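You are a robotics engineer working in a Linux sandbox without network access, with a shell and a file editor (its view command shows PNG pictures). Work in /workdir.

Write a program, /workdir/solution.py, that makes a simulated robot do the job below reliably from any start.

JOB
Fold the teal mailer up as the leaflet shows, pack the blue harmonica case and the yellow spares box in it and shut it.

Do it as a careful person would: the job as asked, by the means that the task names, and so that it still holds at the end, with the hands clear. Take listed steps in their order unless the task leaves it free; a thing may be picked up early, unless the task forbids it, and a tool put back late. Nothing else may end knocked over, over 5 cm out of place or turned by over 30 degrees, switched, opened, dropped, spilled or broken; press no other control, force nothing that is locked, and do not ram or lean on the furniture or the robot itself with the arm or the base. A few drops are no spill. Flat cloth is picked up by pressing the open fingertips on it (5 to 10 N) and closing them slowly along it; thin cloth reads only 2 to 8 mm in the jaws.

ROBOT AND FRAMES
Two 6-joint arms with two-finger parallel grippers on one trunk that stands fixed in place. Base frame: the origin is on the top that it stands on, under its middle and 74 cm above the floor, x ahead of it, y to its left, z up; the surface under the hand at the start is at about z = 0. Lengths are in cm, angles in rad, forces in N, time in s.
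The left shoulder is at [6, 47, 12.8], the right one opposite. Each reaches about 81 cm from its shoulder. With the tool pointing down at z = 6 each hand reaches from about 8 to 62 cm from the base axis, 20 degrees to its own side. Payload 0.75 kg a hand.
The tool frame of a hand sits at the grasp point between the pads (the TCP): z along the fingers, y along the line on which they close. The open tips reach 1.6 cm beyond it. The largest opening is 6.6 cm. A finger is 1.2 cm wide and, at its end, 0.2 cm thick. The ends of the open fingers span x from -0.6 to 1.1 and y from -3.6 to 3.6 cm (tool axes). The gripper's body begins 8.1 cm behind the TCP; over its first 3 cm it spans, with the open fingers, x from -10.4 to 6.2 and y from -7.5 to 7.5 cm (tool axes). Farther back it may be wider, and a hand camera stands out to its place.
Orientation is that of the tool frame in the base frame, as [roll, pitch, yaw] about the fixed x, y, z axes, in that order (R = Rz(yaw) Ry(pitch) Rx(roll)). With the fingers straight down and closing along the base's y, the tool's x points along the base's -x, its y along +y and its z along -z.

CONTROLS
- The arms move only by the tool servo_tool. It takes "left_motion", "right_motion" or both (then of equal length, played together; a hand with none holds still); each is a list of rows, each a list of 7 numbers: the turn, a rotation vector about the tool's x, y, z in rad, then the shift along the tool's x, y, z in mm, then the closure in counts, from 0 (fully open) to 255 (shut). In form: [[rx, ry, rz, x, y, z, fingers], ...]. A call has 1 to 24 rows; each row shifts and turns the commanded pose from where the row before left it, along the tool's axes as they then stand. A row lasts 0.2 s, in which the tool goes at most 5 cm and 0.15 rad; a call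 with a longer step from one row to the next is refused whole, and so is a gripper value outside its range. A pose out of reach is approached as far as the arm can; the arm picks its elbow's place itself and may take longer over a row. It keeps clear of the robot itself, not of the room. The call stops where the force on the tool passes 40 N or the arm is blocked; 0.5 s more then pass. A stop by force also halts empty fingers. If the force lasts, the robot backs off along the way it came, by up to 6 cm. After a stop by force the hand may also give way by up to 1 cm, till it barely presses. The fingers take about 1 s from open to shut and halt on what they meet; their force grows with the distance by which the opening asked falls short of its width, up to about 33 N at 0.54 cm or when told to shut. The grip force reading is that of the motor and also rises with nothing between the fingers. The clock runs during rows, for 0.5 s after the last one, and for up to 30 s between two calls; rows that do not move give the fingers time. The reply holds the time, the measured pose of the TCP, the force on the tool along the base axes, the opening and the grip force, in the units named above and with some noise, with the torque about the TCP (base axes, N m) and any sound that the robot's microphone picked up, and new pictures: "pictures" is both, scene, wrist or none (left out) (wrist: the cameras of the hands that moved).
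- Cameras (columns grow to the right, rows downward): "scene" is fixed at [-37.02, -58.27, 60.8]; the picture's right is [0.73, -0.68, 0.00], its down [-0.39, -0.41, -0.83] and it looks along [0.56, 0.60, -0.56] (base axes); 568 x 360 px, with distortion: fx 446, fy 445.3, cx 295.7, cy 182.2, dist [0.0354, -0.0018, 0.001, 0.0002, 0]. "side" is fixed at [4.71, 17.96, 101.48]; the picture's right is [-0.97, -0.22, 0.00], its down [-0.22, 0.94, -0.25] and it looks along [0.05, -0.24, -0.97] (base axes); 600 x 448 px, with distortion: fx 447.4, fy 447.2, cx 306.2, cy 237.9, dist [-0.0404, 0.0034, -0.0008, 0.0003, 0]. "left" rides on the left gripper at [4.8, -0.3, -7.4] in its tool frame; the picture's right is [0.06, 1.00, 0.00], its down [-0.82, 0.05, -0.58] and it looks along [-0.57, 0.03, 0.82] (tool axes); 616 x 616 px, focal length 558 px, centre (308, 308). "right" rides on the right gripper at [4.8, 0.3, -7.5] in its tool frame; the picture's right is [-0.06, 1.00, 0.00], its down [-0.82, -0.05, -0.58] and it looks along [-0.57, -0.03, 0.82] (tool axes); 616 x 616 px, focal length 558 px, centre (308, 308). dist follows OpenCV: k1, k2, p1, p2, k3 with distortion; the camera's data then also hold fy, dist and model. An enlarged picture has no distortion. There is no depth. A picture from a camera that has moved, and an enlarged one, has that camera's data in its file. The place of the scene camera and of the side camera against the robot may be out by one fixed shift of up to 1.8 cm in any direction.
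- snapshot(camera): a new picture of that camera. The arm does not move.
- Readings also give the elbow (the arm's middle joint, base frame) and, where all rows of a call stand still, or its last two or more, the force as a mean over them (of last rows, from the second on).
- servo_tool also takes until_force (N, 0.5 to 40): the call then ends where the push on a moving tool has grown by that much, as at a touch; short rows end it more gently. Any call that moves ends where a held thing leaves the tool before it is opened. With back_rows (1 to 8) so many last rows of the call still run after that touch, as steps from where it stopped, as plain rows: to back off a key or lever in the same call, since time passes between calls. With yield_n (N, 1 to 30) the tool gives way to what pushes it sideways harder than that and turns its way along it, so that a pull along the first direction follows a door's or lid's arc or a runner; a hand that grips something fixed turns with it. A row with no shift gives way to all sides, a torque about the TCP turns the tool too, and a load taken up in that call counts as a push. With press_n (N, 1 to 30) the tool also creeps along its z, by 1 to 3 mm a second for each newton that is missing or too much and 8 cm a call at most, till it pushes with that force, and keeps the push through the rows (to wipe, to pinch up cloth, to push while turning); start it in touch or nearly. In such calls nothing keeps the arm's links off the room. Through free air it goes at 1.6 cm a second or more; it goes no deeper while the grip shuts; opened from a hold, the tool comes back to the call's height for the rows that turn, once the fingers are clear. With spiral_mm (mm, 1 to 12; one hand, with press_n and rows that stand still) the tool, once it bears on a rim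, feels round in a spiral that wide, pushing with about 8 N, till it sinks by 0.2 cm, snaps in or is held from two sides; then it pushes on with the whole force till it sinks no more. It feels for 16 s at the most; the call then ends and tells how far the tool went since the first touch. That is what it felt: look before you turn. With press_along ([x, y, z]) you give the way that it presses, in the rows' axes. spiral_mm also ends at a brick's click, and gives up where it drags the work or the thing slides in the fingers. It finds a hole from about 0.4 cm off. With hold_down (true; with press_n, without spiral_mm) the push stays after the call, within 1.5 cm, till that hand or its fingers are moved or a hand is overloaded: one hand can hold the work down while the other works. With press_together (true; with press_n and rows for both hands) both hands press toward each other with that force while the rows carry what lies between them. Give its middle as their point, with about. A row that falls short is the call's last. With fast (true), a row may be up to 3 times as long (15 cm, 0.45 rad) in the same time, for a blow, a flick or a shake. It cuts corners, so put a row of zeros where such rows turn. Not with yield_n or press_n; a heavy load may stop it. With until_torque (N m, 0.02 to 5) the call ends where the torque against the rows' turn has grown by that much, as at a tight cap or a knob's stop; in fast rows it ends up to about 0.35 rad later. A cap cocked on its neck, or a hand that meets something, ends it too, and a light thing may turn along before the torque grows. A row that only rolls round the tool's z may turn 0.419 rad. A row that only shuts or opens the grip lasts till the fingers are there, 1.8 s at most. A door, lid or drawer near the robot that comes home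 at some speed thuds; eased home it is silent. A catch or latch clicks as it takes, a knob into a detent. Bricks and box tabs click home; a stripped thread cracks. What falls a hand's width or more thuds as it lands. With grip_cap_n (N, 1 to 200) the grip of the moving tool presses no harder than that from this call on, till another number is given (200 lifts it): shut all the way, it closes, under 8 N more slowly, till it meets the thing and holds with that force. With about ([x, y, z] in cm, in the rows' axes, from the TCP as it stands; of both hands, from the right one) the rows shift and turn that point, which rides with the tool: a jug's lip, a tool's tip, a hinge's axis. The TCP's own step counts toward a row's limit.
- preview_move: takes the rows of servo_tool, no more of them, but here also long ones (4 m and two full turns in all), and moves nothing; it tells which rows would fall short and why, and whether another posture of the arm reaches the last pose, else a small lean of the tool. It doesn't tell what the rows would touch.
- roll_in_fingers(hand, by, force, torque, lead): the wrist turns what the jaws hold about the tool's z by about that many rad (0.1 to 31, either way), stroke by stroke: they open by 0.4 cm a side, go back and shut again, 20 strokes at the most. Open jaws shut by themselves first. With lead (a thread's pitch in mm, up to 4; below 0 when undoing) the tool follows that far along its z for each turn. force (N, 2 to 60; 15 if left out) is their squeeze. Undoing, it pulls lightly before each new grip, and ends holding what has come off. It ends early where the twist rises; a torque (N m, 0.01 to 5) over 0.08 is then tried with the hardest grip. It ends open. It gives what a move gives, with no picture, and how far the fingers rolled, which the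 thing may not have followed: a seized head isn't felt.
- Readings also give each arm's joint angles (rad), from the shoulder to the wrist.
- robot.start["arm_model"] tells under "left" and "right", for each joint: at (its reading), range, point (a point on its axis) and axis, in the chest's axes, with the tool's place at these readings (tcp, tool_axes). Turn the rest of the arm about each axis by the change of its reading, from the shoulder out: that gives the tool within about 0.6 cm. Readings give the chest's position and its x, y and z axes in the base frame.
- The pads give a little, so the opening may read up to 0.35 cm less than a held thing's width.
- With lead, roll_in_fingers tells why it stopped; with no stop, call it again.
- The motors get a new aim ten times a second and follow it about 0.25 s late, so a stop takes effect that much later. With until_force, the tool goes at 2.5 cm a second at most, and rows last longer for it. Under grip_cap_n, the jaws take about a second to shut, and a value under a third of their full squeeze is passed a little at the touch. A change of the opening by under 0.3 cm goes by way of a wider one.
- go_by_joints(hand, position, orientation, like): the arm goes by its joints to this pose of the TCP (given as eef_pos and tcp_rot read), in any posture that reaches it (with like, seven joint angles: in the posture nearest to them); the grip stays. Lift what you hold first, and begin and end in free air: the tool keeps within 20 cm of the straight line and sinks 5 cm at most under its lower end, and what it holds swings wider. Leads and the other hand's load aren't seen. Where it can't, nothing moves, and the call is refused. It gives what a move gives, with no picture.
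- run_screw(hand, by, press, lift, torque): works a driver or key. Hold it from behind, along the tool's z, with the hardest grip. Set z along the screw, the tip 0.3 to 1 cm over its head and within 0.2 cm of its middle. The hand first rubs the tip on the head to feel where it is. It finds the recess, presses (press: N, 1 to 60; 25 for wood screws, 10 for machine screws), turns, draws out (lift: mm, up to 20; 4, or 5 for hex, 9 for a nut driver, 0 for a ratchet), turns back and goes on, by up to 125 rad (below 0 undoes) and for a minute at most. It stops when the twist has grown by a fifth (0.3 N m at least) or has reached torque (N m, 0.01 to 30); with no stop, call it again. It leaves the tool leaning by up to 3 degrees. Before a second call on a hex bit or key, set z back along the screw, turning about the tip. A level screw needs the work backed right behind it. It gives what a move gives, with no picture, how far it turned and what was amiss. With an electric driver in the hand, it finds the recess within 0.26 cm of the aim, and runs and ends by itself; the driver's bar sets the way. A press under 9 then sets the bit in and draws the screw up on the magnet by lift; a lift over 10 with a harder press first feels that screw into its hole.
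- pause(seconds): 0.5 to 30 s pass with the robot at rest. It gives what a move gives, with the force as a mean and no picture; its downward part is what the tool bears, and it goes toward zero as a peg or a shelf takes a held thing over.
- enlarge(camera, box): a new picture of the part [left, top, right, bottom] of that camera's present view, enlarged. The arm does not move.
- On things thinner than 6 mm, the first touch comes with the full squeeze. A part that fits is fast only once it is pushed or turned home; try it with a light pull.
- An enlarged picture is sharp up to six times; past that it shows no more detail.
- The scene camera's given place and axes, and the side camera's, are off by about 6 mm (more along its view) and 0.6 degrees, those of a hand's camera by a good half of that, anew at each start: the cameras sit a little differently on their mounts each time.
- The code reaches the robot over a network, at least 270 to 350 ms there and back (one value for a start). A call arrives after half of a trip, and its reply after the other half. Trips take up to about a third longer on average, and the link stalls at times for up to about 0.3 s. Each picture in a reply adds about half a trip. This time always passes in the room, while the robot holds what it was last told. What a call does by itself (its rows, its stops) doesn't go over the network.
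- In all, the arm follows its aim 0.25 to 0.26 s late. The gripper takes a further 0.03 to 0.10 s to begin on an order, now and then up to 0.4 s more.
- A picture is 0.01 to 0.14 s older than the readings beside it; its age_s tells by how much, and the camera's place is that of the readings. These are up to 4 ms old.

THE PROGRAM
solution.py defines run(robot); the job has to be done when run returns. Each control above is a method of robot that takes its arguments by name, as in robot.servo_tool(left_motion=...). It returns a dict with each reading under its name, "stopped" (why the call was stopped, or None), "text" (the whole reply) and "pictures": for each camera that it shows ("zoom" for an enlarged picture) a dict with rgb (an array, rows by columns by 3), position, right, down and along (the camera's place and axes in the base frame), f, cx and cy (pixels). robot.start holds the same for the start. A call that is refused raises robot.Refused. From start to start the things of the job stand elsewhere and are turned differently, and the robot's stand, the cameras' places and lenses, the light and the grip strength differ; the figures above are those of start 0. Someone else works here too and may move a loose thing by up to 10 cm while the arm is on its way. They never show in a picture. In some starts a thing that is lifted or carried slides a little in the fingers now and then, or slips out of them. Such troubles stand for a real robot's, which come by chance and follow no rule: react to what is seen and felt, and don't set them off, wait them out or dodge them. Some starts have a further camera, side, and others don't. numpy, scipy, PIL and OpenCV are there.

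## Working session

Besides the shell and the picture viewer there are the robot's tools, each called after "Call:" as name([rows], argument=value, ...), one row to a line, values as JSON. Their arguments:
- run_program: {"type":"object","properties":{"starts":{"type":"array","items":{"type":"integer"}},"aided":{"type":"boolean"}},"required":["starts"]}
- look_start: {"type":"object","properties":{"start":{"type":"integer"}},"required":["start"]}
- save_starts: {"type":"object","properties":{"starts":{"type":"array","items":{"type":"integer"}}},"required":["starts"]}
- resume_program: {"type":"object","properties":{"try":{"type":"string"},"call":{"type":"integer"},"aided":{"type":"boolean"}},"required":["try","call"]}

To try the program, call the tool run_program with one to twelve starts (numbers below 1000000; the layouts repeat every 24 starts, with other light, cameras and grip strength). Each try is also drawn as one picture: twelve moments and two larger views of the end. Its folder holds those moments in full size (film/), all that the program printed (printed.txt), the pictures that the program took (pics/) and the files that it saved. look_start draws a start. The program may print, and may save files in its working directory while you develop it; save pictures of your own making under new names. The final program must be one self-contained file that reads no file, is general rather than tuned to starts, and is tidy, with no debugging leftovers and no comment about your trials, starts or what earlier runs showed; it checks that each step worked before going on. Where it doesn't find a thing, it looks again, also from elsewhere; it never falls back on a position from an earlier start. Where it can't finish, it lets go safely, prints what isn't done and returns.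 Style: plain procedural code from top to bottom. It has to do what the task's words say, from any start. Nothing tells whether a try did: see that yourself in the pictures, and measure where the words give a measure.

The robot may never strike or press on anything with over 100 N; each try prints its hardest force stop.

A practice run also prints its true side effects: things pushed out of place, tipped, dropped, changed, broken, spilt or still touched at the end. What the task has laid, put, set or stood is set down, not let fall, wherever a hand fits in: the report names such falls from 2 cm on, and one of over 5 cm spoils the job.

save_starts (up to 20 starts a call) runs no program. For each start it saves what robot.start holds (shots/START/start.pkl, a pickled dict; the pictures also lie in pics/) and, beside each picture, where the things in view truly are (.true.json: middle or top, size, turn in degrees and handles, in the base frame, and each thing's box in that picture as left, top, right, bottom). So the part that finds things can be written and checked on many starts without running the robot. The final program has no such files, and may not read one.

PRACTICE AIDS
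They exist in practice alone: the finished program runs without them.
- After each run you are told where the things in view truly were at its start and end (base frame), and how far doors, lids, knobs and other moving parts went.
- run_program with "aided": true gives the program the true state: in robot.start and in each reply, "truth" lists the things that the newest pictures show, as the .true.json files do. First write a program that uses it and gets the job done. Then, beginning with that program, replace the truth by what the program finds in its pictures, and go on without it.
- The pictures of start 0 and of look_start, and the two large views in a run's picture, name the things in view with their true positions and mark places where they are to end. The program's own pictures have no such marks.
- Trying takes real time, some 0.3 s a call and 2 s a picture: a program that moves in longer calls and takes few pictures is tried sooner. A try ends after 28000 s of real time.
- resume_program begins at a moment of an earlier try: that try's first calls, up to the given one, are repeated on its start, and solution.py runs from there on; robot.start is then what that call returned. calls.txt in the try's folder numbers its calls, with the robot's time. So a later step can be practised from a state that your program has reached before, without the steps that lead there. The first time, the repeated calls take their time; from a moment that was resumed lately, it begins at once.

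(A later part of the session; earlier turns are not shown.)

```bash
cd /workdir; cat > brief.sh <<'E'
#!/bin/bash
# usage: brief.sh N [pattern] -> short logs of the last N tries
for d in $(ls -d /workdir/runs/* | tail -$1); do echo "# $(basename $d)"; grep -E "${2:-SEE|CAL|FAILED|REFUSED|stop|reach|Error|lick|thud}" $d/printed.txt | sed -E 's/(raise|build)_(back|front|left|right)_wall\///' | cut -c1-${W:-170}; done
E
./brief.sh 4
```

```text
# 045_start2
SEE21 find_mailer:749 [5.2 -18.9 0.6] d 0.4 0.1 0.6 err -0.0 -0.2 -0.4 fit 1241 1292
  CAL left [-0.95  0.13 -0.38  2.49  1.09  1.79 -0.02  0.05  0.03] [-0.28 -0.01 -0.37  0.   -0.04 -0.15]
  CAL right [ 0.13 -0.13 -0.45 -0.58  1.05  0.33 -0.01 -0.06 -0.16] [-0.13 -0.34  0.28  0.11 -0.26 -0.16]
SEE24 square_up/approach:669 [5.2 -18.9 0.5] d -0.0 0.0 -0.1 err -0.0 -0.2 -0.5 fit 329 340
SEE29 square_up/slide:769 [8.5 -16.8 0.8] d -0.5 -0.3 0.8 err -0.1 -0.2 -0.2 fit 397 414
SEE35 raise_back_wall:837 [8.8 -16.6 0.8] d 0.2 0.1 0.0 err -0.0 -0.1 -0.2 fit 334 348
SEE50 raise_back_wall:849 [25.7 -18.2 -0.7] d 1.2 -0.8 4.3 err -0.0 -0.3 0.3 fit 150 218 B=146/147 LBE=-40/-44 RBE=0/-24
87 t=177.7 raise_back_wall:864 | l 6.6 14.7 4.7 e -7 -17 -20 F -9 12 3 w 3.97 stopped in row 10 (right hand): the force on the tool passed its limit at 41 N (the readings
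SEE60 raise_back_wall:866 [25.3 -17.9 -2.1] d -0.4 0.2 -1.4 err -0.0 -0.1 -0.1 fit 319 375 B=89/90 LBE=-13/-12 RBE=0/-23
SEE68 raise_front_wall:882 [25.5 -18.1 -2.7] d 0.2 -0.2 -0.7 err -0.0 -0.1 0.3 fit 202 251 TILT(2, 0.5) B=92/67 LBE=-13/28 LW=0/18 RBE=0/-23 RO=0/-8
SEE80 raise_front_wall:886 [25.5 -18.0 -2.8] d 0.0 0.1 -0.0 err 0.1 -0.0 0.2 fit 126 150 TILT(2, 0.5) F=26/26 B=92/66 L=0/35 LBE=-13/29 LW=0/18 RBE=0/-23
SEE93 raise_front_wall:900 [23.0 -17.9 3.1] d -2.5 0.1 5.9 err -0.1 -0.1 0.1 fit 203 250 F=14/13 B=89/77 L=0/17 LBE=-12/4 LW=0/8
135 t=256.9 settle:323 | r -13.9 7.0 0.2 e 2 0 8 F 2 2 -2 w 0.00 stopped in row 2 (right hand): the force on the tool passed its limit at 59 N (the readings are from afte
SEE102 raise_front_wall:900 [32.0 -15.7 30.8] d 9.0 2.2 27.7 err -0.1 -0.2 -0.2 fit 200 214 F=52/51 B=89/77 L=0/20 LBE=-12/14 LW=0/7
149 t=289.8 raise_front_wall:896 | r -1.0 7.5 4.0 e -5 5 6 F -11 -14 10 w 0.00 right hand out of reach, approached as far as the arm can: row 22 (row 22: joint 6 at its e
SEE108 raise_front_wall:900 [32.5 -15.3 30.0] d 0.5 0.4 -0.8 err -0.1 -0.2 0.0 fit 188 212 F=78/142 B=90/80 L=0/18 LBE=-12/27 LFE=0/-12 LW=0/8 RBE=0/-22 RFE=0/-12
SEE118 slide:769 [23.1 -15.9 0.2] d 0.1 0.1 0.2 err 0.0 -0.2 0.2 fit 194 278 TILT(1, 0.3) B=102/93 L=0/17 LBE=-12/4 LW=0/8
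SEE124 fold_ear:931 [23.1 -16.0 -0.6] d 0.0 -0.1 -0.8 err 0.0 -0.2 -0.6 fit 190 258 TILT(1, 0.4) B=90/80 LBE=81/82 RBE=0/-22
SEE129 fold_ear:931 [23.0 -15.9 0.6] d -0.2 0.1 1.1 err -0.0 -0.2 -0.4 fit 159 218 TILT(2, 0.3) F=91/88 B=90/80 LFE=82/91 RBE=0/-22
SEE144 lift_side:954 [23.2 -15.7 -0.1] d 0.2 0.2 -0.7 err 0.1 -0.1 -0.1 fit 176 246 TILT(3, 0.6) B=91/82 LFE=82/91 LO=38/35 LT=21/12 RBE=0/-22
SEE149 nudge_back_wall:966 [23.2 -15.7 -0.2] d 0.0 0.0 -0.0 err 0.1 -0.1 -0.2 fit 172 266 TILT(3, 0.6) B=95/86 L=0/16
FAILED the tabs of the left wall do not go home
# 045_start22
SEE21 find_mailer:749 BAD [2.5 -20.0 22.9] d -0.3 0.0 -1.1 err 0.2 -0.4 -0.1 fit 294 310
  CAL left [-0.67  0.34  0.28 -0.69  0.25 -0.25  0.03  0.02 -0.02] [ 0.11  0.01  0.05  0.01 -0.02  0.  ]
  CAL right [ 0.37 -0.09 -0.6  -2.26  1.41  0.01 -0.03 -0.01 -0.07] [-0.06  0.42  0.6  -0.03  0.01  0.01]
SEE41 find_mailer:749 BAD [2.5 -20.0 22.9] d -0.3 0.0 -1.1 err 0.2 -0.4 -0.1 fit 288 304
  CAL left [-0.6   0.42  0.2  -0.82  0.4  -0.28  0.03  0.01 -0.02] [ 0.11  0.01  0.05  0.02 -0.    0.  ]
  CAL right [ 0.44  0.2  -0.92 -2.33  1.6   0.05 -0.03 -0.01 -0.14] [-0.05  0.44  0.6  -0.14  0.05  0.04]
SEE61 find_mailer:749 BAD [2.5 -20.0 22.9] d -0.3 0.0 -1.1 err 0.2 -0.4 -0.1 fit 288 304
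  CAL left [-0.48  0.53  0.17 -0.91  0.41 -0.14  0.02  0.   -0.03] [ 0.11  0.02  0.06  0.01  0.01 -0.01]
  CAL right [ 0.38  0.14 -0.92 -2.3   1.67  0.   -0.03  0.01 -0.18] [-0.06  0.43  0.6  -0.14  0.03  0.02]
FAILED the flat mailer is not to be seen clearly
# 045_start6
SEE20 find_mailer:749 [13.0 -20.5 -37.3] d 0.0 1.4 -1.3 err 0.4 0.0 -0.3 fit 1257 1280
  CAL left [ 0.33 -0.03  0.04 -0.65 -1.2   0.19  0.05 -0.01 -0.06] [ 0.06 -0.09  0.39  0.28 -0.05 -0.05]
  CAL right [-0.59  0.17 -0.47  1.56 -0.72  0.95 -0.07 -0.01 -0.07] [-0.32 -0.58 -0.21  0.01  0.1   0.14]
SEE23 square_up/approach:669 [13.0 -20.4 -37.3] d 0.0 0.0 -0.0 err 0.4 0.1 -0.3 fit 374 396
46 t=94.9 square_up/slide:767 | r 6.8 0.5 0.4 e 66 -47 0 F -0 -0 -1 w 6.60 stopped in row 3 (right hand): the force on the tool passed its limit at 40 N (the readings are
SEE28 square_up/slide:769 [12.8 -19.8 -35.5] d 3.8 -3.3 -35.5 err 0.4 0.1 -0.5 fit 370 388
SEE31 square_up/slide:769 [11.6 -13.8 -31.5] d 2.6 2.7 -31.5 err 0.5 0.1 -0.5 fit 370 396
SEE33 square_up/slide:769 [11.1 -14.3 -31.1] d 2.1 2.2 -31.1 err 0.5 0.1 -0.1 fit 367 386
SEE35 square_up/slide:769 [11.0 -14.8 -30.8] d 2.0 1.7 -30.8 err 0.4 0.1 0.2 fit 387 404
FAILED the blank does not slide
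# 045_start9
SEE20 find_mailer:749 [11.9 -14.0 -3.2] d -0.1 -0.0 -0.2 err -0.4 0.1 -0.2 fit 1478 1521
  CAL left [ 0.95  0.14 -0.14 -2.12  0.31  1.76 -0.06 -0.1  -0.1 ] [ 0.21  0.14 -0.41  0.06  0.03 -0.1 ]
  CAL right [-0.13 -0.2   0.4  -0.16  1.1  -1.66  0.04  0.09  0.03] [ 0.04  0.24  0.69 -0.05 -0.06 -0.16]
SEE23 square_up/approach:669 [11.8 -14.0 -3.2] d -0.0 0.0 -0.0 err -0.5 0.1 -0.2 fit 402 427
SEE28 square_up/slide:769 [9.9 -15.6 -2.5] d 0.9 0.9 -2.5 err -0.4 0.1 -0.5 fit 371 386
53 t=105.1 pin:763 | r 9.5 -5.0 0.6 e 0 0 3 F 0 -2 4 w 6.61 stopped in row 3 (right hand): the force on the tool passed its limit at 45 N (the readings are from after the
SEE34 raise_back_wall:837 [9.8 -15.5 -2.5] d -0.0 0.1 0.1 err -0.5 0.2 -0.5 fit 296 316
SEE51 raise_back_wall:849 [22.9 -18.0 -6.6] d -1.6 -0.6 -1.6 err -0.4 -0.0 -0.6 fit 175 254 TILT(2, 0.4) B=145/143 LBE=-39/-42 RBE=0/-14
SEE61 raise_back_wall:866 [22.9 -17.8 -6.2] d -0.0 0.3 0.4 err -0.5 0.0 -0.2 fit 242 298 B=88/88 LBE=-18/-17 RBE=0/-16
SEE65 raise_front_wall:882 [22.9 -17.7 -6.2] d 0.0 0.0 -0.0 err -0.4 0.1 -0.2 fit 202 220 LBE=-18/-11 RBE=0/-16
SEE74 raise_front_wall:886 [22.9 -17.7 -6.0] d 0.0 0.0 0.2 err -0.5 0.1 -0.0 fit 208 242 F=21/21 LBE=-18/-10 RBE=0/-16
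SEE87 raise_front_wall:900 [21.3 -16.8 3.9] d -1.7 0.9 10.0 err -0.4 0.0 -0.1 fit 176 210 F=87/9 LBE=-18/-10
FAILED the front wall is not in the fingers
```

```bash
cd /workdir && wc -l src/*.py dev/*.py && cat src/a_geom.py src/b_card.py src/c_arm.py
```

```text
    76 src/a_geom.py
    69 src/b_card.py
   206 src/c_arm.py
   103 src/d_way.py
   230 src/e_see.py
    67 src/f_start.py
   280 src/g_hold.py
   113 src/h_pack.py
   119 src/i_lid.py
    34 src/z_run.py
    44 dev/box.py
    64 dev/e10.py
    97 dev/e11.py
   111 dev/e12.py
   151 dev/e13.py
   208 dev/e14.py
   226 dev/e15.py
    50 dev/e6.py
    28 dev/e7.py
    32 dev/e8.py
    89 dev/e9.py
     9 dev/ed.py
    84 dev/harness.py
    26 dev/kin.py
   142 dev/lib1.py
    42 dev/prim.py
    20 dev/vis.py
  2720 total
"""Folds the teal mailer, packs the two goods into it and shuts it.

Lengths are in cm, angles of the card and the tool in degrees, joint angles in rad.
A hand's position is that of its fingertips. The mailer's own axes are u (toward
the lid), v (to the left of that) and z, from the middle of its floor.
"""
import re

import cv2
import numpy as np
from scipy import ndimage
from scipy.optimize import least_squares
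from scipy.sparse.csgraph import dijkstra
from scipy.spatial import ConvexHull, cKDTree
from scipy.spatial.transform import Rotation

HANDS = ('left', 'right')
SIDE = {'left': 1, 'right': -1}
OTHER = {'left': 'right', 'right': 'left'}


class Failed(Exception):
    pass


def need(condition, trouble):
    if not condition:
        raise Failed(trouble)


# ---------------------------------------------------------------- geometry

def vec(*figures):
    return np.array(figures, float)


def sind(a):
    return np.sin(np.radians(a))


def cosd(a):
    return np.cos(np.radians(a))


def unit(v):
    return np.asarray(v, float) / np.linalg.norm(v)


def turn_x(a):
    c, s = np.cos(a), np.sin(a)
    return np.array([[1, 0, 0], [0, c, -s], [0, s, c]])


def turn_y(a):
    c, s = np.cos(a), np.sin(a)
    return np.array([[c, 0, s], [0, 1, 0], [-s, 0, c]])


def turn_z(a):
    c, s = np.cos(a), np.sin(a)
    return np.array([[c, -s, 0], [s, c, 0], [0, 0, 1]])


def turn(vector):
    return cv2.Rodrigues(np.array(vector, float))[0]


def turn_between(R0, R1):
    return Rotation.from_matrix(R0.T @ R1).as_rotvec()


def lean(azimuth, elevation, roll):
    """Tool axes with the wrist in that direction from the tips; at roll 0 the camera is underneath."""
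    a, e, r = np.radians([azimuth, 90 - elevation, roll])
    return turn_z(a) @ turn_y(e) @ turn_z(r) @ np.diag([1., -1, -1])


# ---------------------------------------------------------------- the card

CARD = 0.3
HALF_U, HALF_V, WALL = 5.65, 10.32, 7.3
EAR_V, LID_V, LID_U, TUCK_U = 10.0, 9.2, 12.95, 23.92


def mirrored(half):
    return half + [(u, -v) for u, v in half[::-1]]


def oblong(u0, u1, v0, v1):
    return [(u0, v0), (u1, v0), (u1, v1), (u0, v1)]


def cut_panels():
    """name: (parent, point on the crease, axis of the crease, outline), all in the flat blank."""
    panels = {
        'floor': (None, None, None, oblong(-HALF_U, HALF_U, -HALF_V, HALF_V)),
        'front': ('floor', (-HALF_U, 0), (0, 1), mirrored(
            [(-HALF_U, EAR_V), (-LID_U, EAR_V), (-LID_U, 1.1), (-12.2, 0.8), (-11.85, 0.01)])),
        'back': ('floor', (HALF_U, 0), (0, -1), oblong(HALF_U, LID_U, -EAR_V, EAR_V)),
        'lid': ('back', (LID_U, 0), (0, -1), oblong(LID_U, TUCK_U, -LID_V, LID_V)),
        'tuck': ('lid', (TUCK_U, 0), (0, -1), mirrored(
            [(TUCK_U, 8.72), (28.2, 8.72), (29.1, 8.55), (29.85, 8.05), (30.35, 7.3), (30.52, 6.4)]))}
    ear = [(5.95, EAR_V), (5.95, 14.8), (6.35, 15.2), (11.1, 15.2), (12.5, 12.8), (12.7, EAR_V)]
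    wing = [(13.2, LID_V), (13.3, 10.1), (13.65, 11.1), (14.25, 12.2), (15.1, 13.3), (16.3, 14.45),
            (17.8, 15.55), (20.95, 15.55), (23.2, LID_V)]
    for side, s in SIDE.items():
        for name, parent, v, outline in (
                ('back ear', 'back', EAR_V, ear),
                ('front ear', 'front', EAR_V, [(-u, v) for u, v in ear]),
                ('wing', 'lid', LID_V, wing),
                ('outer', 'floor', HALF_V, oblong(-5.75, 5.75, HALF_V, 17.62)),
                ('top', side + ' outer', 17.62, oblong(-5.35, 5.35, 17.62, 18.3)),
                ('inner', side + ' top', 18.3, [(-5.33, 18.3), (5.33, 18.3), (5.05, 25.4), (-5.05, 25.4)])):
            panels[f'{side} {name}'] = (parent, (0, s * v), (s, 0), [(a, s * b) for a, b in outline])
    return panels


PANELS = cut_panels()
HULLS = {name: ConvexHull(panel[3]).equations for name, panel in PANELS.items()}

# What is known so far: the mailer's place (x, y, heading), the angle of each of its creases,
# each arm's errors (six joint zeros, then its foot's shift) and each camera's (shift, then turn).
KNOWN = {}


def box_frame(place=None):
    x, y, heading = KNOWN['place'] if place is None else place
    return turn_z(np.radians(heading)), np.array([x, y, 0.])


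def panel_frames(folds):
    """For each panel the turn and shift from the flat blank's mid-plane to the mailer's axes, with those folds changed."""
    frames = {'floor': (np.eye(3), np.array([0, 0, CARD / 2]))}
    for name, (parent, point, axis, _) in list(PANELS.items())[1:]:
        R, t = frames[parent]
        point = np.array([*point, 0.])
        H = turn(np.radians(folds.get(name, KNOWN[name])) * np.array([*axis, 0.]))
        frames[name] = (R @ H, t + R @ (point - H @ point))
    return frames


def on_panel(name, folds, point):
    R, t = panel_frames(folds)[name]
    return R @ point + t


# ---------------------------------------------------------------- the arms

TIP, OPEN = 1.6, 6.6
SHOULDER = {hand: np.array([6, 47 * s, 12.8]) for hand, s in SIDE.items()}
UPPER_ARM, ELBOW_KINK, FOREARM, HAND = np.hypot(30, 6), np.arctan2(6, 30), 30.0, 21.6
LOW = np.array([-3.054, -1.815, 0.035, -3.054, -1.832, -3.054])
HIGH = np.array([3.054, 1.221, 3.106, 3.054, 2.199, 3.054])
SLACK = np.array([2.5, 17, 7, 3.5, 4, 3.5]) / 1000
STIFFNESS = np.array([145, 200, 330, 100, 133, 30]) * 100.0
AS_READ = np.zeros(9)
ARM = {hand: {} for hand in HANDS}
LAST = {}


def forward(hand, q, error=None):
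    """Fingertips, tool axes, and a point on and the axis of each joint, as they truly are at those readings."""
    error = KNOWN[hand + ' arm'] if error is None else error
    m, q, shoulder = -SIDE[hand], q + error[:6], SHOULDER[hand] + error[6:]
    base = turn_z(m * q[0])
    upper = base @ turn_y(q[1])
    elbow = shoulder + upper @ [6, 0, 30]
    fore = upper @ turn_y(q[2] - np.pi / 2)
    wrist = elbow + FOREARM * fore[:, 0]
    rolled = fore @ turn_x(m * q[3])
    bent = rolled @ turn_y(q[4])
    R = bent @ turn_x(m * q[5]) @ turn_y(np.pi / 2)
    points = [shoulder, shoulder, elbow, wrist, wrist, wrist]
    axes = [m * base[:, 2], base[:, 1], base[:, 1], m * fore[:, 0], rolled[:, 1], m * bent[:, 0]]
    return wrist + HAND * R[:, 2], R, np.array(points), np.array(axes)


def inverse(hand, tip, R, near=None, error=None):
    """The joints' readings for that pose; of the two postures of the wrist the one nearer to `near`."""
    error = KNOWN[hand + ' arm'] if error is None else error
    m, shoulder = -SIDE[hand], SHOULDER[hand] + error[6:]
    w = tip - HAND * R[:, 2] - shoulder
    d = min(np.linalg.norm(w), UPPER_ARM + FOREARM - 0.01)
    yaw = np.arctan2(w[1], w[0])
    rise = np.arccos((UPPER_ARM ** 2 + d * d - FOREARM ** 2) / (2 * UPPER_ARM * d))
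    q1 = np.arctan2(np.hypot(w[0], w[1]), w[2]) - rise - ELBOW_KINK
    q2 = np.pi - np.arccos((UPPER_ARM ** 2 + FOREARM ** 2 - d * d) / (2 * UPPER_ARM * FOREARM)) + ELBOW_KINK
    M = (turn_z(yaw) @ turn_y(q1 + q2 - np.pi / 2)).T @ R @ turn_y(-np.pi / 2)
    both = [np.array([m * yaw, q1, q2, m * np.arctan2(s * M[1, 0], -s * M[2, 0]),
                      s * np.arccos(np.clip(M[0, 0], -1, 1)), m * np.arctan2(s * M[0, 1], s * M[0, 2])]) - error[:6]
            for s in (1, -1)]
    return both[0] if near is None else min(both, key=lambda q: np.abs(q - near).sum())


def read_joints(hand):
    R = Rotation.from_euler('xyz', LAST[hand + '_tcp_rot']).as_matrix()
    return inverse(hand, LAST[hand + '_eef_pos'] + TIP * R[:, 2], R, np.delete(LAST[hand + '_joint angles'], 2), AS_READ)


def hand_pose(hand):
    return forward(hand, read_joints(hand))[:2]


def take_over(hand, opening):
    """Go on from where the arm is read to be."""
    arm, q = ARM[hand], read_joints(hand)
    arm.update(sent=forward(hand, q, AS_READ)[:2], q=q, aim=(*hand_pose(hand), opening, np.zeros(3)),
               lag=np.zeros(6), travel=np.zeros(6), trim=np.zeros(6), adrift=True)


def command_for(hand, aim):
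    """The pose to ask for: the aim, led by as much as friction, sag and the wanted push will hold the arm back."""
    arm = ARM[hand]
    tip, R, _, push = aim
    q = inverse(hand, tip, R, arm['q'])
    step = q - arm['q']
    lag = np.clip(arm['lag'] + step / 0.002, -1, 1)
    travel = np.where(np.abs(lag) < 1, 0, arm['travel'] * (lag == arm['lag']) + np.abs(step))
    trim = arm['trim'] * np.exp(-np.abs(step).max() / 0.3) * np.clip(1 - np.abs(lag - arm['lag']), 0, 1)
    _, _, points, axes = forward(hand, q)
    strain = np.sum(axes * np.cross(tip - points, push), axis=1) / STIFFNESS
    arm.update(q=q, aim=aim, lag=lag, travel=travel, trim=trim)
    return forward(hand, q + SLACK * lag + trim + arm['sag'] + strain, AS_READ)[:2]


def anchor(robot, hand):
    """Rows are steps from the robot's own commanded pose, which a stop leaves unknown: give it a known one."""
    arm, q = ARM[hand], read_joints(hand)
    tip, R = forward(hand, q + arm['sag'], AS_READ)[:2]
    try:
        LAST.update(robot.go_by_joints(hand=hand, position=(tip - TIP * R[:, 2]).tolist(), like=np.insert(q, 2, 0).tolist(),
                                       orientation=Rotation.from_matrix(R).as_euler('xyz').tolist()))
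        arm.update(sent=(tip, R), adrift=bool(LAST['stopped']))
    except robot.Refused:
        pass


def rows_for(aims):
    """The rows that take the hands to their next aims: one, or as many as the step's length needs."""
    steps, rows = {}, {}
    for hand, aim in aims.items():
        tip0, R0 = ARM[hand]['sent']
        tip1, R1 = ARM[hand]['sent'] = command_for(hand, aim)
        steps[hand] = turn_between(R0, R1), R0.T @ (tip1 - TIP * R1[:, 2] - tip0 + TIP * R0[:, 2])
    n = 1 + int(max(max(np.linalg.norm(a) / 0.148, np.linalg.norm(b) / 4.9) for a, b in steps.values()))
    for hand, (swing, shift) in steps.items():
        fingers = round(255 * (1 - aims[hand][2] / OPEN))
        rows[hand] = [[float(x) for x in (*(swing / n), *(turn(-swing * i / n) @ shift * 10 / n), fingers)]
                      for i in range(n)]
    return rows


def play(robot, tracks, **options):
    """Send each hand's aims, a row apart. False if the robot stopped on the way."""
    rows, source = {hand: [] for hand in tracks}, []
    for hand in tracks:
        if ARM[hand]['adrift']:
            anchor(robot, hand)
    for k, aims in enumerate(zip(*tracks.values())):
        for hand, more in rows_for(dict(zip(tracks, aims))).items():
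            rows[hand] += more
        source += [k] * len(more)
    LAST['heard'] = ''
    for first in range(0, len(source), 24):
        LAST.update(robot.servo_tool(**{h + '_motion': r[first:first + 24] for h, r in rows.items()}, **options))
        LAST['heard'] += LAST['text']
        if LAST['stopped'] or 'out of reach' in LAST['text']:
            row = re.search(r'stopped in row (\d+)', LAST['text'])
            k = source[min(first + (int(row[1]) if row else 24), len(source)) - 1]
            for hand in tracks:
                take_over(hand, tracks[hand][k][2])
            card_gave_way = 'left the tool' in LAST['text'] and not LAST.get('carrying')
            rest = {hand: track[k + 1:] for hand, track in tracks.items()}
            return card_gave_way and play(robot, rest, **options)
    return True


def learn_sag(hand):
    """After a free move: note how far each joint that has moved well hangs behind."""
    arm = ARM[hand]
    miss = arm['q'] - read_joints(hand)
    gain = np.where(arm['travel'] > 0.015, [.3, .6, .4, .2, .3, .2], 0)
    arm['sag'] = np.clip(arm['sag'] + gain * miss, -0.02, 0.02)


def between(hand, start, q0, goal, by_joints):
    """The poses from one aim to the next, as a function of the share gone."""
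    q1 = inverse(hand, *goal[:2])
    swing = turn_between(start[1], goal[1])
    return lambda t: (start[0] + t * (goal[0] - start[0]),
                      forward(hand, q0 + t * (q1 - q0))[1] if by_joints else start[1] @ turn(t * swing),
                      goal[2], start[3] + t * (goal[3] - start[3]))


def move(robot, ways, speed=15, by_joints=False, **options):
    """Take each hand through its list of aims (tips, axes, opening, push), in step with the other hand."""
    tracks = {hand: [ARM[hand]['aim']] for hand in ways}
    for k in range(max(map(len, ways.values()))):
        paths, rows = {}, 1
        for hand, way in ways.items():
            start, goal = tracks[hand][-1], way[min(k, len(way) - 1)]
            paths[hand] = between(hand, start, inverse(hand, *start[:2]), goal, by_joints)
            axes = [paths[hand](t)[1] for t in np.linspace(0, 1, 9)]
            swing = 8 * max(np.linalg.norm(turn_between(a, b)) for a, b in zip(axes, axes[1:]))
            rows = max(rows, np.linalg.norm(goal[0] - start[0]) / (0.2 * speed), swing / 0.115)
        rows = int(np.ceil(rows - 1e-6))
        for hand in ways:
            tracks[hand] += [paths[hand](i / rows) for i in range(1, rows + 1)]
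    return play(robot, {hand: track[1:] for hand, track in tracks.items()}, **options)


def settle(robot, *hands, within=0.15):
    """Work off what the arms still miss their aims by."""
    for _ in range(3):
        off = [h for h in hands if np.linalg.norm(hand_pose(h)[0] - ARM[h]['aim'][0]) > within]
        if not off:
            return
        for hand in off:
            arm = ARM[hand]
            miss = arm['q'] - read_joints(hand)
            lag = np.where(np.abs(miss) > 0.002, np.sign(miss), arm['lag'])
            arm.update(trim=np.where(np.abs(lag - arm['lag']) < 0.5, arm['trim'] + 0.9 * miss, 0), lag=lag)
        play(robot, {hand: [ARM[hand]['aim']] * 2 for hand in off})


def aim_at(point, R, opening=0.0, push=(0, 0, 0), finger=0):
    """An aim from figures in the mailer's axes; with `finger` (1 or -1) the point is that finger's tip."""
    B, origin = box_frame()
    return origin + B @ (point - R @ [0.3, finger * (opening / 2 + 0.1), 0]), B @ R, opening, B @ push


def carried(hand, place):
    """The aim that takes the mailer, as the hand now has hold of it, to that place."""
    tip, R, opening, push = ARM[hand]['aim']
    (B0, origin0), (B1, origin1) = box_frame(), box_frame(place)
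    return origin1 + B1 @ B0.T @ (tip - origin0), B1 @ B0.T @ R, opening, push


def drawn_back(aim, length):
    return aim[0] - length * aim[1][:, 2], aim[1], aim[2], np.zeros(3)


def width(hand):
    return LAST[hand + '_width']


def shifted(hand, shift=(0, 0, 0), opening=None):
    """The hand's present aim, moved along the base's axes and without any push."""
    tip, R, now, _ = ARM[hand]['aim']
    return tip + shift, R, now if opening is None else opening, np.zeros(3)
```

```bash
cd /workdir && cat src/d_way.py src/e_see.py
```

```text
# ---------------------------------------------------------------- free ways

KEEP_OUT = np.array([[(-8, 14, -9), (28, 38, 3.2)],       # where the tray with the goods may stand
                     [(17, 32, -9), (52, 58, 15)],        # the bench's left end
                     [(17, -90, -9), (52, -49, 6)]])      # the bench's right end


def shell(x, y, back, step=1.3):
    """Points on the faces of a block, in tool axes from the fingertips."""
    grid = np.stack(np.meshgrid(*[np.linspace(a, b, 2 + int((b - a) / step)) for a, b in (x, y, back)],
                                indexing='ij'), -1)
    outside = np.ones(grid.shape[:3], bool)
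    outside[1:-1, 1:-1, 1:-1] = False
    return grid[outside] * [1, 1, -1]


GRIPPER = np.vstack([shell((-2.3, 2.3), (-7.5, 7.5), (9.2, 11.3)), shell((4.1, 6.2), (-1.5, 1.5), (8.7, 10.5)),
                     shell((-11.7, -6.5), (-2.2, 2.2), (11.2, 15.3), 2), shell((-6, -3), (-2.2, 2.2), (11.5, 13), 2),
                     shell((-4, 2.5), (-3.5, 3.5), (12, 23), 2.5)])
FINGER = np.array([(x, y, -back) for back, thick in ((0, 0.15), (1.3, 0.7), (2.7, 1.3), (4, 1.85), (5.5, 2.4), (7, 2.6))
                   for x in (-0.2 - 0.35 * back, 0.85 + 0.28 * back) for y in (0, thick)])


def hand_points(hand, q, opening):
    tip, R, joints, axes = forward(hand, q)
    finger = FINGER + [0, opening / 2, 0]
    ring = [3.3 * (cosd(a) * axes[2] + sind(a) * np.cross(axes[2], axes[3])) for a in range(0, 360, 60)]
    forearm = (np.linspace(joints[2], joints[3], 10)[:, None] + ring).reshape(-1, 3)
    return np.vstack([tip + np.vstack([finger, finger * [1, -1, 1], GRIPPER]) @ R.T, forearm])


def gaps_to_card(points):
    B, origin = box_frame()
    points, gaps = (points - origin) @ B, np.full(len(points), 4.0)
    for name, (R, t) in panel_frames({}).items():
        close = np.flatnonzero(np.abs((points - t) @ R[:, 2]) < 4)
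        local, edges = (points[close] - t) @ R, HULLS[name]
        beside = np.max(local[:, :2] @ edges[:, :2].T + edges[:, 2], axis=1, initial=0)
        gaps[close] = np.minimum(gaps[close], np.hypot(beside, local[:, 2]))
    return gaps


def clearances(hand, aims):
    """For each aim, how near the hand comes to the card, the room, the other arm or the end of a joint."""
    joints = np.array([inverse(hand, *aim[:2]) for aim in aims])
    P = np.vstack([hand_points(hand, q, aim[2]) for q, aim in zip(joints, aims)])
    x, y, z = P.T
    other = ARM[OTHER[hand]]
    gaps = np.min([
        z, gaps_to_card(P),
        np.hypot(x + 0.27 * np.maximum(z - 8, 0), y) - np.where(z < 10, 6, 3.5),
        np.hypot(x - 6, np.abs(y) - 47) - np.where(z < 3, 11, np.where(z < 20, 7.5, -9)),
        np.max([y - 19, z - 27, 40 + 0.55 * z - x], axis=0),
        *[np.maximum(low - P, P - high).max(axis=1) for low, high in KEEP_OUT],
        cKDTree(hand_points(OTHER[hand], other['q'], other['aim'][2])).query(P, distance_upper_bound=6)[0] - 1.5,
    ], axis=0).reshape(len(aims), -1).min(axis=1)
    stretch = [np.linalg.norm(forward(hand, q)[0] - aim[0]) for q, aim in zip(joints, aims)]
    return np.min([gaps, 15 * np.minimum(joints - LOW, HIGH - joints).min(axis=1), 12 * (joints[:, 4] - 0.1),
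                   12 * (2.85 - joints[:, 2]), 4 - 20 * np.array(stretch)], axis=0)


def toll(gaps):
    return 1 + 1000 * np.exp(-3 * np.maximum(gaps, -0.5))


def free_way(hand, goal):
    """The cheapest way over a net of poses round both ends; nearness to anything makes a stretch dear."""
    start = (*ARM[hand]['aim'][:3], np.zeros(3))
    B, s = box_frame()[0], SIDE[hand]
    turning = between(hand, start, inverse(hand, *start[:2]), goal, True)
    near = [B @ d for d in ((0, 0, 4), (0, 5 * s, 2), (-4, 0, 3))]
    far = [B @ d for d in ((0, 0, 10), (0, 9 * s, 6), (-6, 0, 11), (-5, 7 * s, 11), (0, 15 * s, 9), (5, 9 * s, 12),
                           (-3, 3 * s, 19))]
    poses = []
    for end in (start, goal):
        poses += [(end[0] + d, *end[1:]) for d in near + [-7 * end[1][:, 2]]]
        poses += [(end[0] + d, turning(t)[1], *end[2:]) for d in far for t in (0, 0.5, 1)]
    poses = [start, goal] + [pose for pose, gap in zip(poses, clearances(hand, poses)) if gap > 0.6]
    joints, tips = np.array([inverse(hand, *pose[:2]) for pose in poses]), np.array([pose[0] for pose in poses])
    lengths = 1 + np.linalg.norm(tips[:, None] - tips, axis=2) + 10 * np.abs(joints[:, None] - joints)[..., 3:].max(axis=2)
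    costs, known = lengths.copy(), set()
    while True:
        after, route = dijkstra(costs, indices=1, return_predecessors=True)[1], [0]
        while route[-1] != 1:
            route.append(after[route[-1]])
        fresh = [leg for leg in zip(route, route[1:]) if leg not in known]
        if not fresh:
            return [poses[k] for k in route[1:]]
        a, b = fresh[-(len(known) % 2)]
        path = between(hand, poses[a], joints[a], poses[b], True)
        shares = np.linspace(0, 1, 2 + int(lengths[a, b] / 1.6), endpoint=False)
        costs[a, b] = costs[b, a] = lengths[a, b] * toll(clearances(hand, [path(t + shares[1] / 2) for t in shares])).mean()
        known.add((a, b))


def travel(robot, hand, goal):
    if np.any(ARM[hand]['aim'][3]):
        move(robot, {hand: [shifted(hand), shifted(hand, (0, 0, 1.2))]}, speed=4)
    arrived = move(robot, {hand: free_way(hand, goal)}, speed=20, by_joints=True)
    learn_sag(hand)
    return arrived


# ---------------------------------------------------------------- seeing

def rim(outline, step=0.5):
    """Points along an outline, and the outward direction at each."""
    corners = np.array(outline, float)
    sense = np.sign(cv2.contourArea(corners.astype(np.float32), True))
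    points, outward = [], []
    for a, b in zip(corners, np.roll(corners, -1, axis=0)):
        n = 1 + int(np.linalg.norm(b - a) / step)
        points += list(np.linspace(a, b, n, endpoint=False))
        outward += [sense * unit([b[1] - a[1], a[0] - b[0]])] * n
    return np.array(points), np.array(outward)


RIMS = {name: rim(panel[3]) for name, panel in PANELS.items()}
MOUNT = {hand: (np.array([4.8, -0.28 * s, -9.12]), Rotation.from_euler('ZYZ', [176.6 * s, 35.1, -90], True).as_matrix())
         for hand, s in SIDE.items()}
PAD = rim([(-0.15, -0.05), (0.85, -0.05), (2.71, -5.55), (-1.12, -5.55)], 0.1)
CAMERAS = {}
SHRINK = 3


def axes_of(picture):
    return np.column_stack([picture['right'], picture['down'], picture['along']])


def view_of(camera, picture):
    """A picture sorted into the card's teal and the bare bench; the grey arms count as neither."""
    r, g, b = cv2.GaussianBlur(picture['rgb'].astype(np.float32), (0, 0), 1).transpose(2, 0, 1)
    teal = (g - r > 0.09 * (g + r + 15)) & (b > 0.6 * g) & (b < 1.25 * g)
    bare = (r - b > 0.175 * (r + b + 60)) & (r > 1.08 * g)
    view = dict(picture, camera=camera, axes=axes_of(picture), teal=teal, bare=bare,
                votes=cv2.resize(teal.astype(np.float32) - bare, None, None, 1 / SHRINK, 1 / SHRINK, cv2.INTER_AREA))
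    if camera in HANDS:
        place, axes = MOUNT[camera]
        R = view['axes'] @ axes.T
        view['q'] = inverse(camera, view['position'] - R @ place, R, read_joints(camera), AS_READ)
    return view


def project(view, known, points):
    """Pixels of the points, and how many pixels a cm is wide at each."""
    camera, pivot, axes, behind = view['camera'], view['position'], view['axes'], 0
    if camera in HANDS:
        pivot, R = forward(camera, view['q'], known[camera + ' arm'])[:2]
        axes, behind = R @ MOUNT[camera][1], MOUNT[camera][0] @ MOUNT[camera][1]
    error = known[camera + ' camera']
    local = (points - pivot) @ (axes @ turn(error[3:])) - behind - error[:3]
    scale = view['f'] / np.where(local[:, 2] > 1, local[:, 2], np.nan)
    return local[:, :2] * scale[:, None] + [view['cx'] - 0.5, view['cy'] - 0.5], scale


def take_view(robot, camera, points):
    """A new picture; of a fixed camera only the part round those points, enlarged."""
    if camera in HANDS:
        return view_of(camera, robot.snapshot(camera=camera)['pictures'][camera])
    pixels = project(CAMERAS[camera], KNOWN, points)[0]
    whole = np.array(CAMERAS[camera]['rgb'].shape[1::-1])
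    size = whole * np.clip(((np.ptp(pixels, axis=0) + 50) / whole).max(), 0.2, 0.95)
    corner = np.clip((pixels.min(axis=0) + pixels.max(axis=0) - size) / 2, 0, whole - size)
    box = [int(x) for x in (*corner, *(corner + size))]
    return view_of(camera, robot.enlarge(camera=camera, box=box)['pictures']['zoom'])


def card_rims(known):
    """For each panel its rim points, their outward directions and its normal, in the base frame."""
    B, origin = box_frame(known['place'])
    return [(origin + B @ t + RIMS[name][0] @ (B @ R[:, :2]).T, RIMS[name][1] @ (B @ R[:, :2]).T, B @ R[:, 2])
            for name, (R, t) in panel_frames(known).items()]


def near_faces(view, rims):
    return [points + CARD / 2 * np.sign(normal @ (view['position'] - points[0])) * normal for points, _, normal in rims]


def cover(view, known, faces, shrink):
    """The pixels that those faces would cover."""
    mask = np.zeros(np.round(np.array(view['teal'].shape) / shrink).astype(int), np.uint8)
    pixels = (project(view, known, np.vstack(faces))[0] + 0.5) / shrink - 0.5
    for face in np.split(pixels, np.cumsum([len(face) for face in faces])):
        face = face[np.isfinite(face[:, 0])]
        if len(face):
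            cv2.fillPoly(mask, [np.round(16 * face).astype(np.int32)], 1, shift=4)
    return mask


def card_votes(views, known):
    """The teal, less the bare bench, that the card would cover in those views, in square cm."""
    rims, total = card_rims(known), 0
    for view in views:
        pixel = SHRINK * np.linalg.norm(view['position'] - box_frame()[1]) / view['f']
        total += pixel ** 2 * np.sum(view['votes'] * cover(view, known, near_faces(view, rims), SHRINK))
    return total


def varied(spreads, x):
    """What is known, with each figure named in `spreads` changed by x times its spread."""
    known = dict(KNOWN)
    for (key, spread), part in zip(spreads.items(), np.split(x, np.cumsum([np.size(s) for s in spreads.values()]))):
        known[key] = known[key] + spread * part.reshape(np.shape(spread))
    return known


def climb(score, x, steps):
    """Change one figure of x at a time, by ever smaller steps, for as long as the score rises."""
    best = score(x)
    for step in steps:
        rising = True
        while rising:
            rising = False
            for change in np.vstack([np.eye(len(x)), -np.eye(len(x))]) * step:
                value = score(x + change)
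                if value > best:
                    x, best, rising = x + change, value, True
    return x, best


def pixels_of(image, pixels, outside=0):
    return ndimage.map_coordinates(image.astype(np.float32), [pixels[..., 1], pixels[..., 0]], order=1, cval=outside)


def match_edges(view, known, reach):
    """Pair the rim points on the card's outline with the nearest edge from teal to bare bench."""
    rims = card_rims(known)
    faces = near_faces(view, rims)
    points, outward = np.vstack(faces), np.vstack([r[1] for r in rims])
    pixels, scale = project(view, known, points)
    along = project(view, known, points + 0.1 * np.vstack([np.cross(r[1], r[2]) for r in rims]))[0] - pixels
    across = along[:, ::-1] * [1, -1] / np.linalg.norm(along, axis=1)[:, None]
    across *= np.sign(np.sum((project(view, known, points + 0.1 * outward)[0] - pixels) * across, axis=1))[:, None]
    index = np.flatnonzero(np.isfinite(across[:, 0]))
    line = lambda cm, more=0: pixels[index, None] + (scale[index, None] * cm + more)[..., None] * across[index, None]
    inside = pixels_of(cover(view, known, faces, 1), line(np.array([-0.3, 0.4, 0.8])))
    index = index[(inside[:, 0] > 0.5) & (inside[:, 1:] < 0.5).all(axis=1)]
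    offsets = np.arange(-reach, reach, 0.02)
    teal = pixels_of(view['teal'], line(offsets)) > 0.5
    edge = teal[:, :-1] & ~teal[:, 1:] & (pixels_of(view['bare'], line(offsets[1:] + 0.3, 4)) > 0.5) \
        & (pixels_of(view['teal'], line(offsets[1:] - 0.2, -2)) > 0.5)
    nearest = np.where(edge, np.abs(offsets[1:]), 99).argmin(axis=1)
    found = edge.any(axis=1)
    return index[found], line(offsets[nearest, None] + 0.01)[found, 0], (across / scale[:, None])[index[found]]


def edge_misses(views, matches, known):
    rims = card_rims(known)
    return np.nan_to_num(np.concatenate([
        np.sum((project(view, known, np.vstack(near_faces(view, rims))[index])[0] - seen) * across, axis=1)
        for view, (index, seen, across) in zip(views, matches)]))


def fit_edges(views, spreads, x, reaches):
    """Draw the card's outline onto the edges in the views. Gives the length of outline that fits."""
    for reach in reaches:
        matches = [match_edges(view, varied(spreads, x), reach) for view in views]
        misses = edge_misses(views, matches, varied(spreads, x))
        slopes = np.column_stack([(edge_misses(views, matches, varied(spreads, x + dx)) - misses) / 1e-4
                                  for dx in 1e-4 * np.eye(len(x))])
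        step = np.zeros(len(x))
        for _ in range(5):
            weighted = slopes.T * 8 / (1 + ((misses + slopes @ step) / (0.25 * reach)) ** 2) ** 2
            step = -np.linalg.solve(weighted @ slopes + np.eye(len(x)), weighted @ misses + x)
        x = x + step
    KNOWN.update(varied(spreads, x))
    return 0.5 * np.sum(np.abs(misses + slopes @ step) < 0.15), 0.5 * len(misses)


def fit_fingers(hand, views):
    """Where the hand's camera sits on its mount, from the dark outline of the open fingers."""
    light = cv2.GaussianBlur(np.mean([np.log(view['rgb'][..., 1] + 10.) for view in views], axis=0), (0, 0), 1.5)
    place, axes = MOUNT[hand]

    def light_at(shift, gap):
        x, z = (PAD[0] + gap * PAD[1])[PAD[0][:, 1] > -5.4].T
        local = (np.vstack([np.c_[x, 0 * x + y, z] for y in (OPEN / 2, -OPEN / 2)]) - place) @ axes - shift
        return pixels_of(light, views[0]['f'] * local[:, :2] / local[:, 2:] + views[0]['cx'] - 0.5, np.nan)

    shift = np.zeros(3)
    for gap in (0.6, 0.25, 0.1, 0.04):
        contrast = lambda x: sum(np.nanmean(np.minimum(light_at(x, g) - light_at(x, -g), 0.8)) for g in (gap, gap / 2))
        shift = climb(contrast, shift, (gap / 2, gap / 4))[0]
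    KNOWN[hand + ' camera'] = np.r_[shift, 0, 0, 0]


def all_views(robot, points):
    return [take_view(robot, camera, points) for camera in CAMERAS]


def card_points():
    return np.vstack([points for points, _, _ in card_rims(KNOWN)])


def fit_card(views, folds):
    spreads = {'place': vec(2, 2, 5), **dict.fromkeys(folds, 12.)}
    x = climb(lambda x: card_votes(views, varied(spreads, x)) - 2 * x @ x, np.zeros(3 + len(folds)), (2, 1, 0.5, 0.25))[0]
    others = [name for name in PANELS if KNOWN[name] and name not in folds]
    fitting, seen = fit_edges(views, {**spreads, **dict.fromkeys(others, 1.5)}, np.r_[x, np.zeros(len(others))],
                              (1.2, 0.8, 0.5, 0.4, 0.4))
    return fitting > max(20, 0.6 * seen)


def look(robot, *folds):
    """Find the mailer's place anew, and the angles of the creases named."""
    LAST['views'] = all_views(robot, card_points())
    return fit_card(LAST['views'], folds)


def approach(robot, goals, *folds):
    """Bring hands to their goals at the loose mailer, and again if it has been moved meanwhile."""
    for _ in range(4):
        for hand, goal in goals().items():
            travel(robot, hand, goal)
        before = KNOWN['place']
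        look(robot, *folds)
        if np.all(np.abs(KNOWN['place'] - before) < (1, 1, 5)):
            return move(robot, {hand: [goal] for hand, goal in goals().items()})
    raise Failed('the mailer does not stay where it is')


def wake(robot):
    LAST.update(robot.start)
    KNOWN.update(dict.fromkeys(PANELS, 0.0), place=np.zeros(3))
    for camera, picture in robot.start['pictures'].items():
        CAMERAS[camera] = dict(picture, camera=camera, axes=axes_of(picture))
        KNOWN[camera + ' camera'] = np.zeros(6)
    for hand in HANDS:
        KNOWN[hand + ' arm'] = AS_READ
        ARM[hand]['sag'] = np.zeros(6)
        take_over(hand, OPEN)
```

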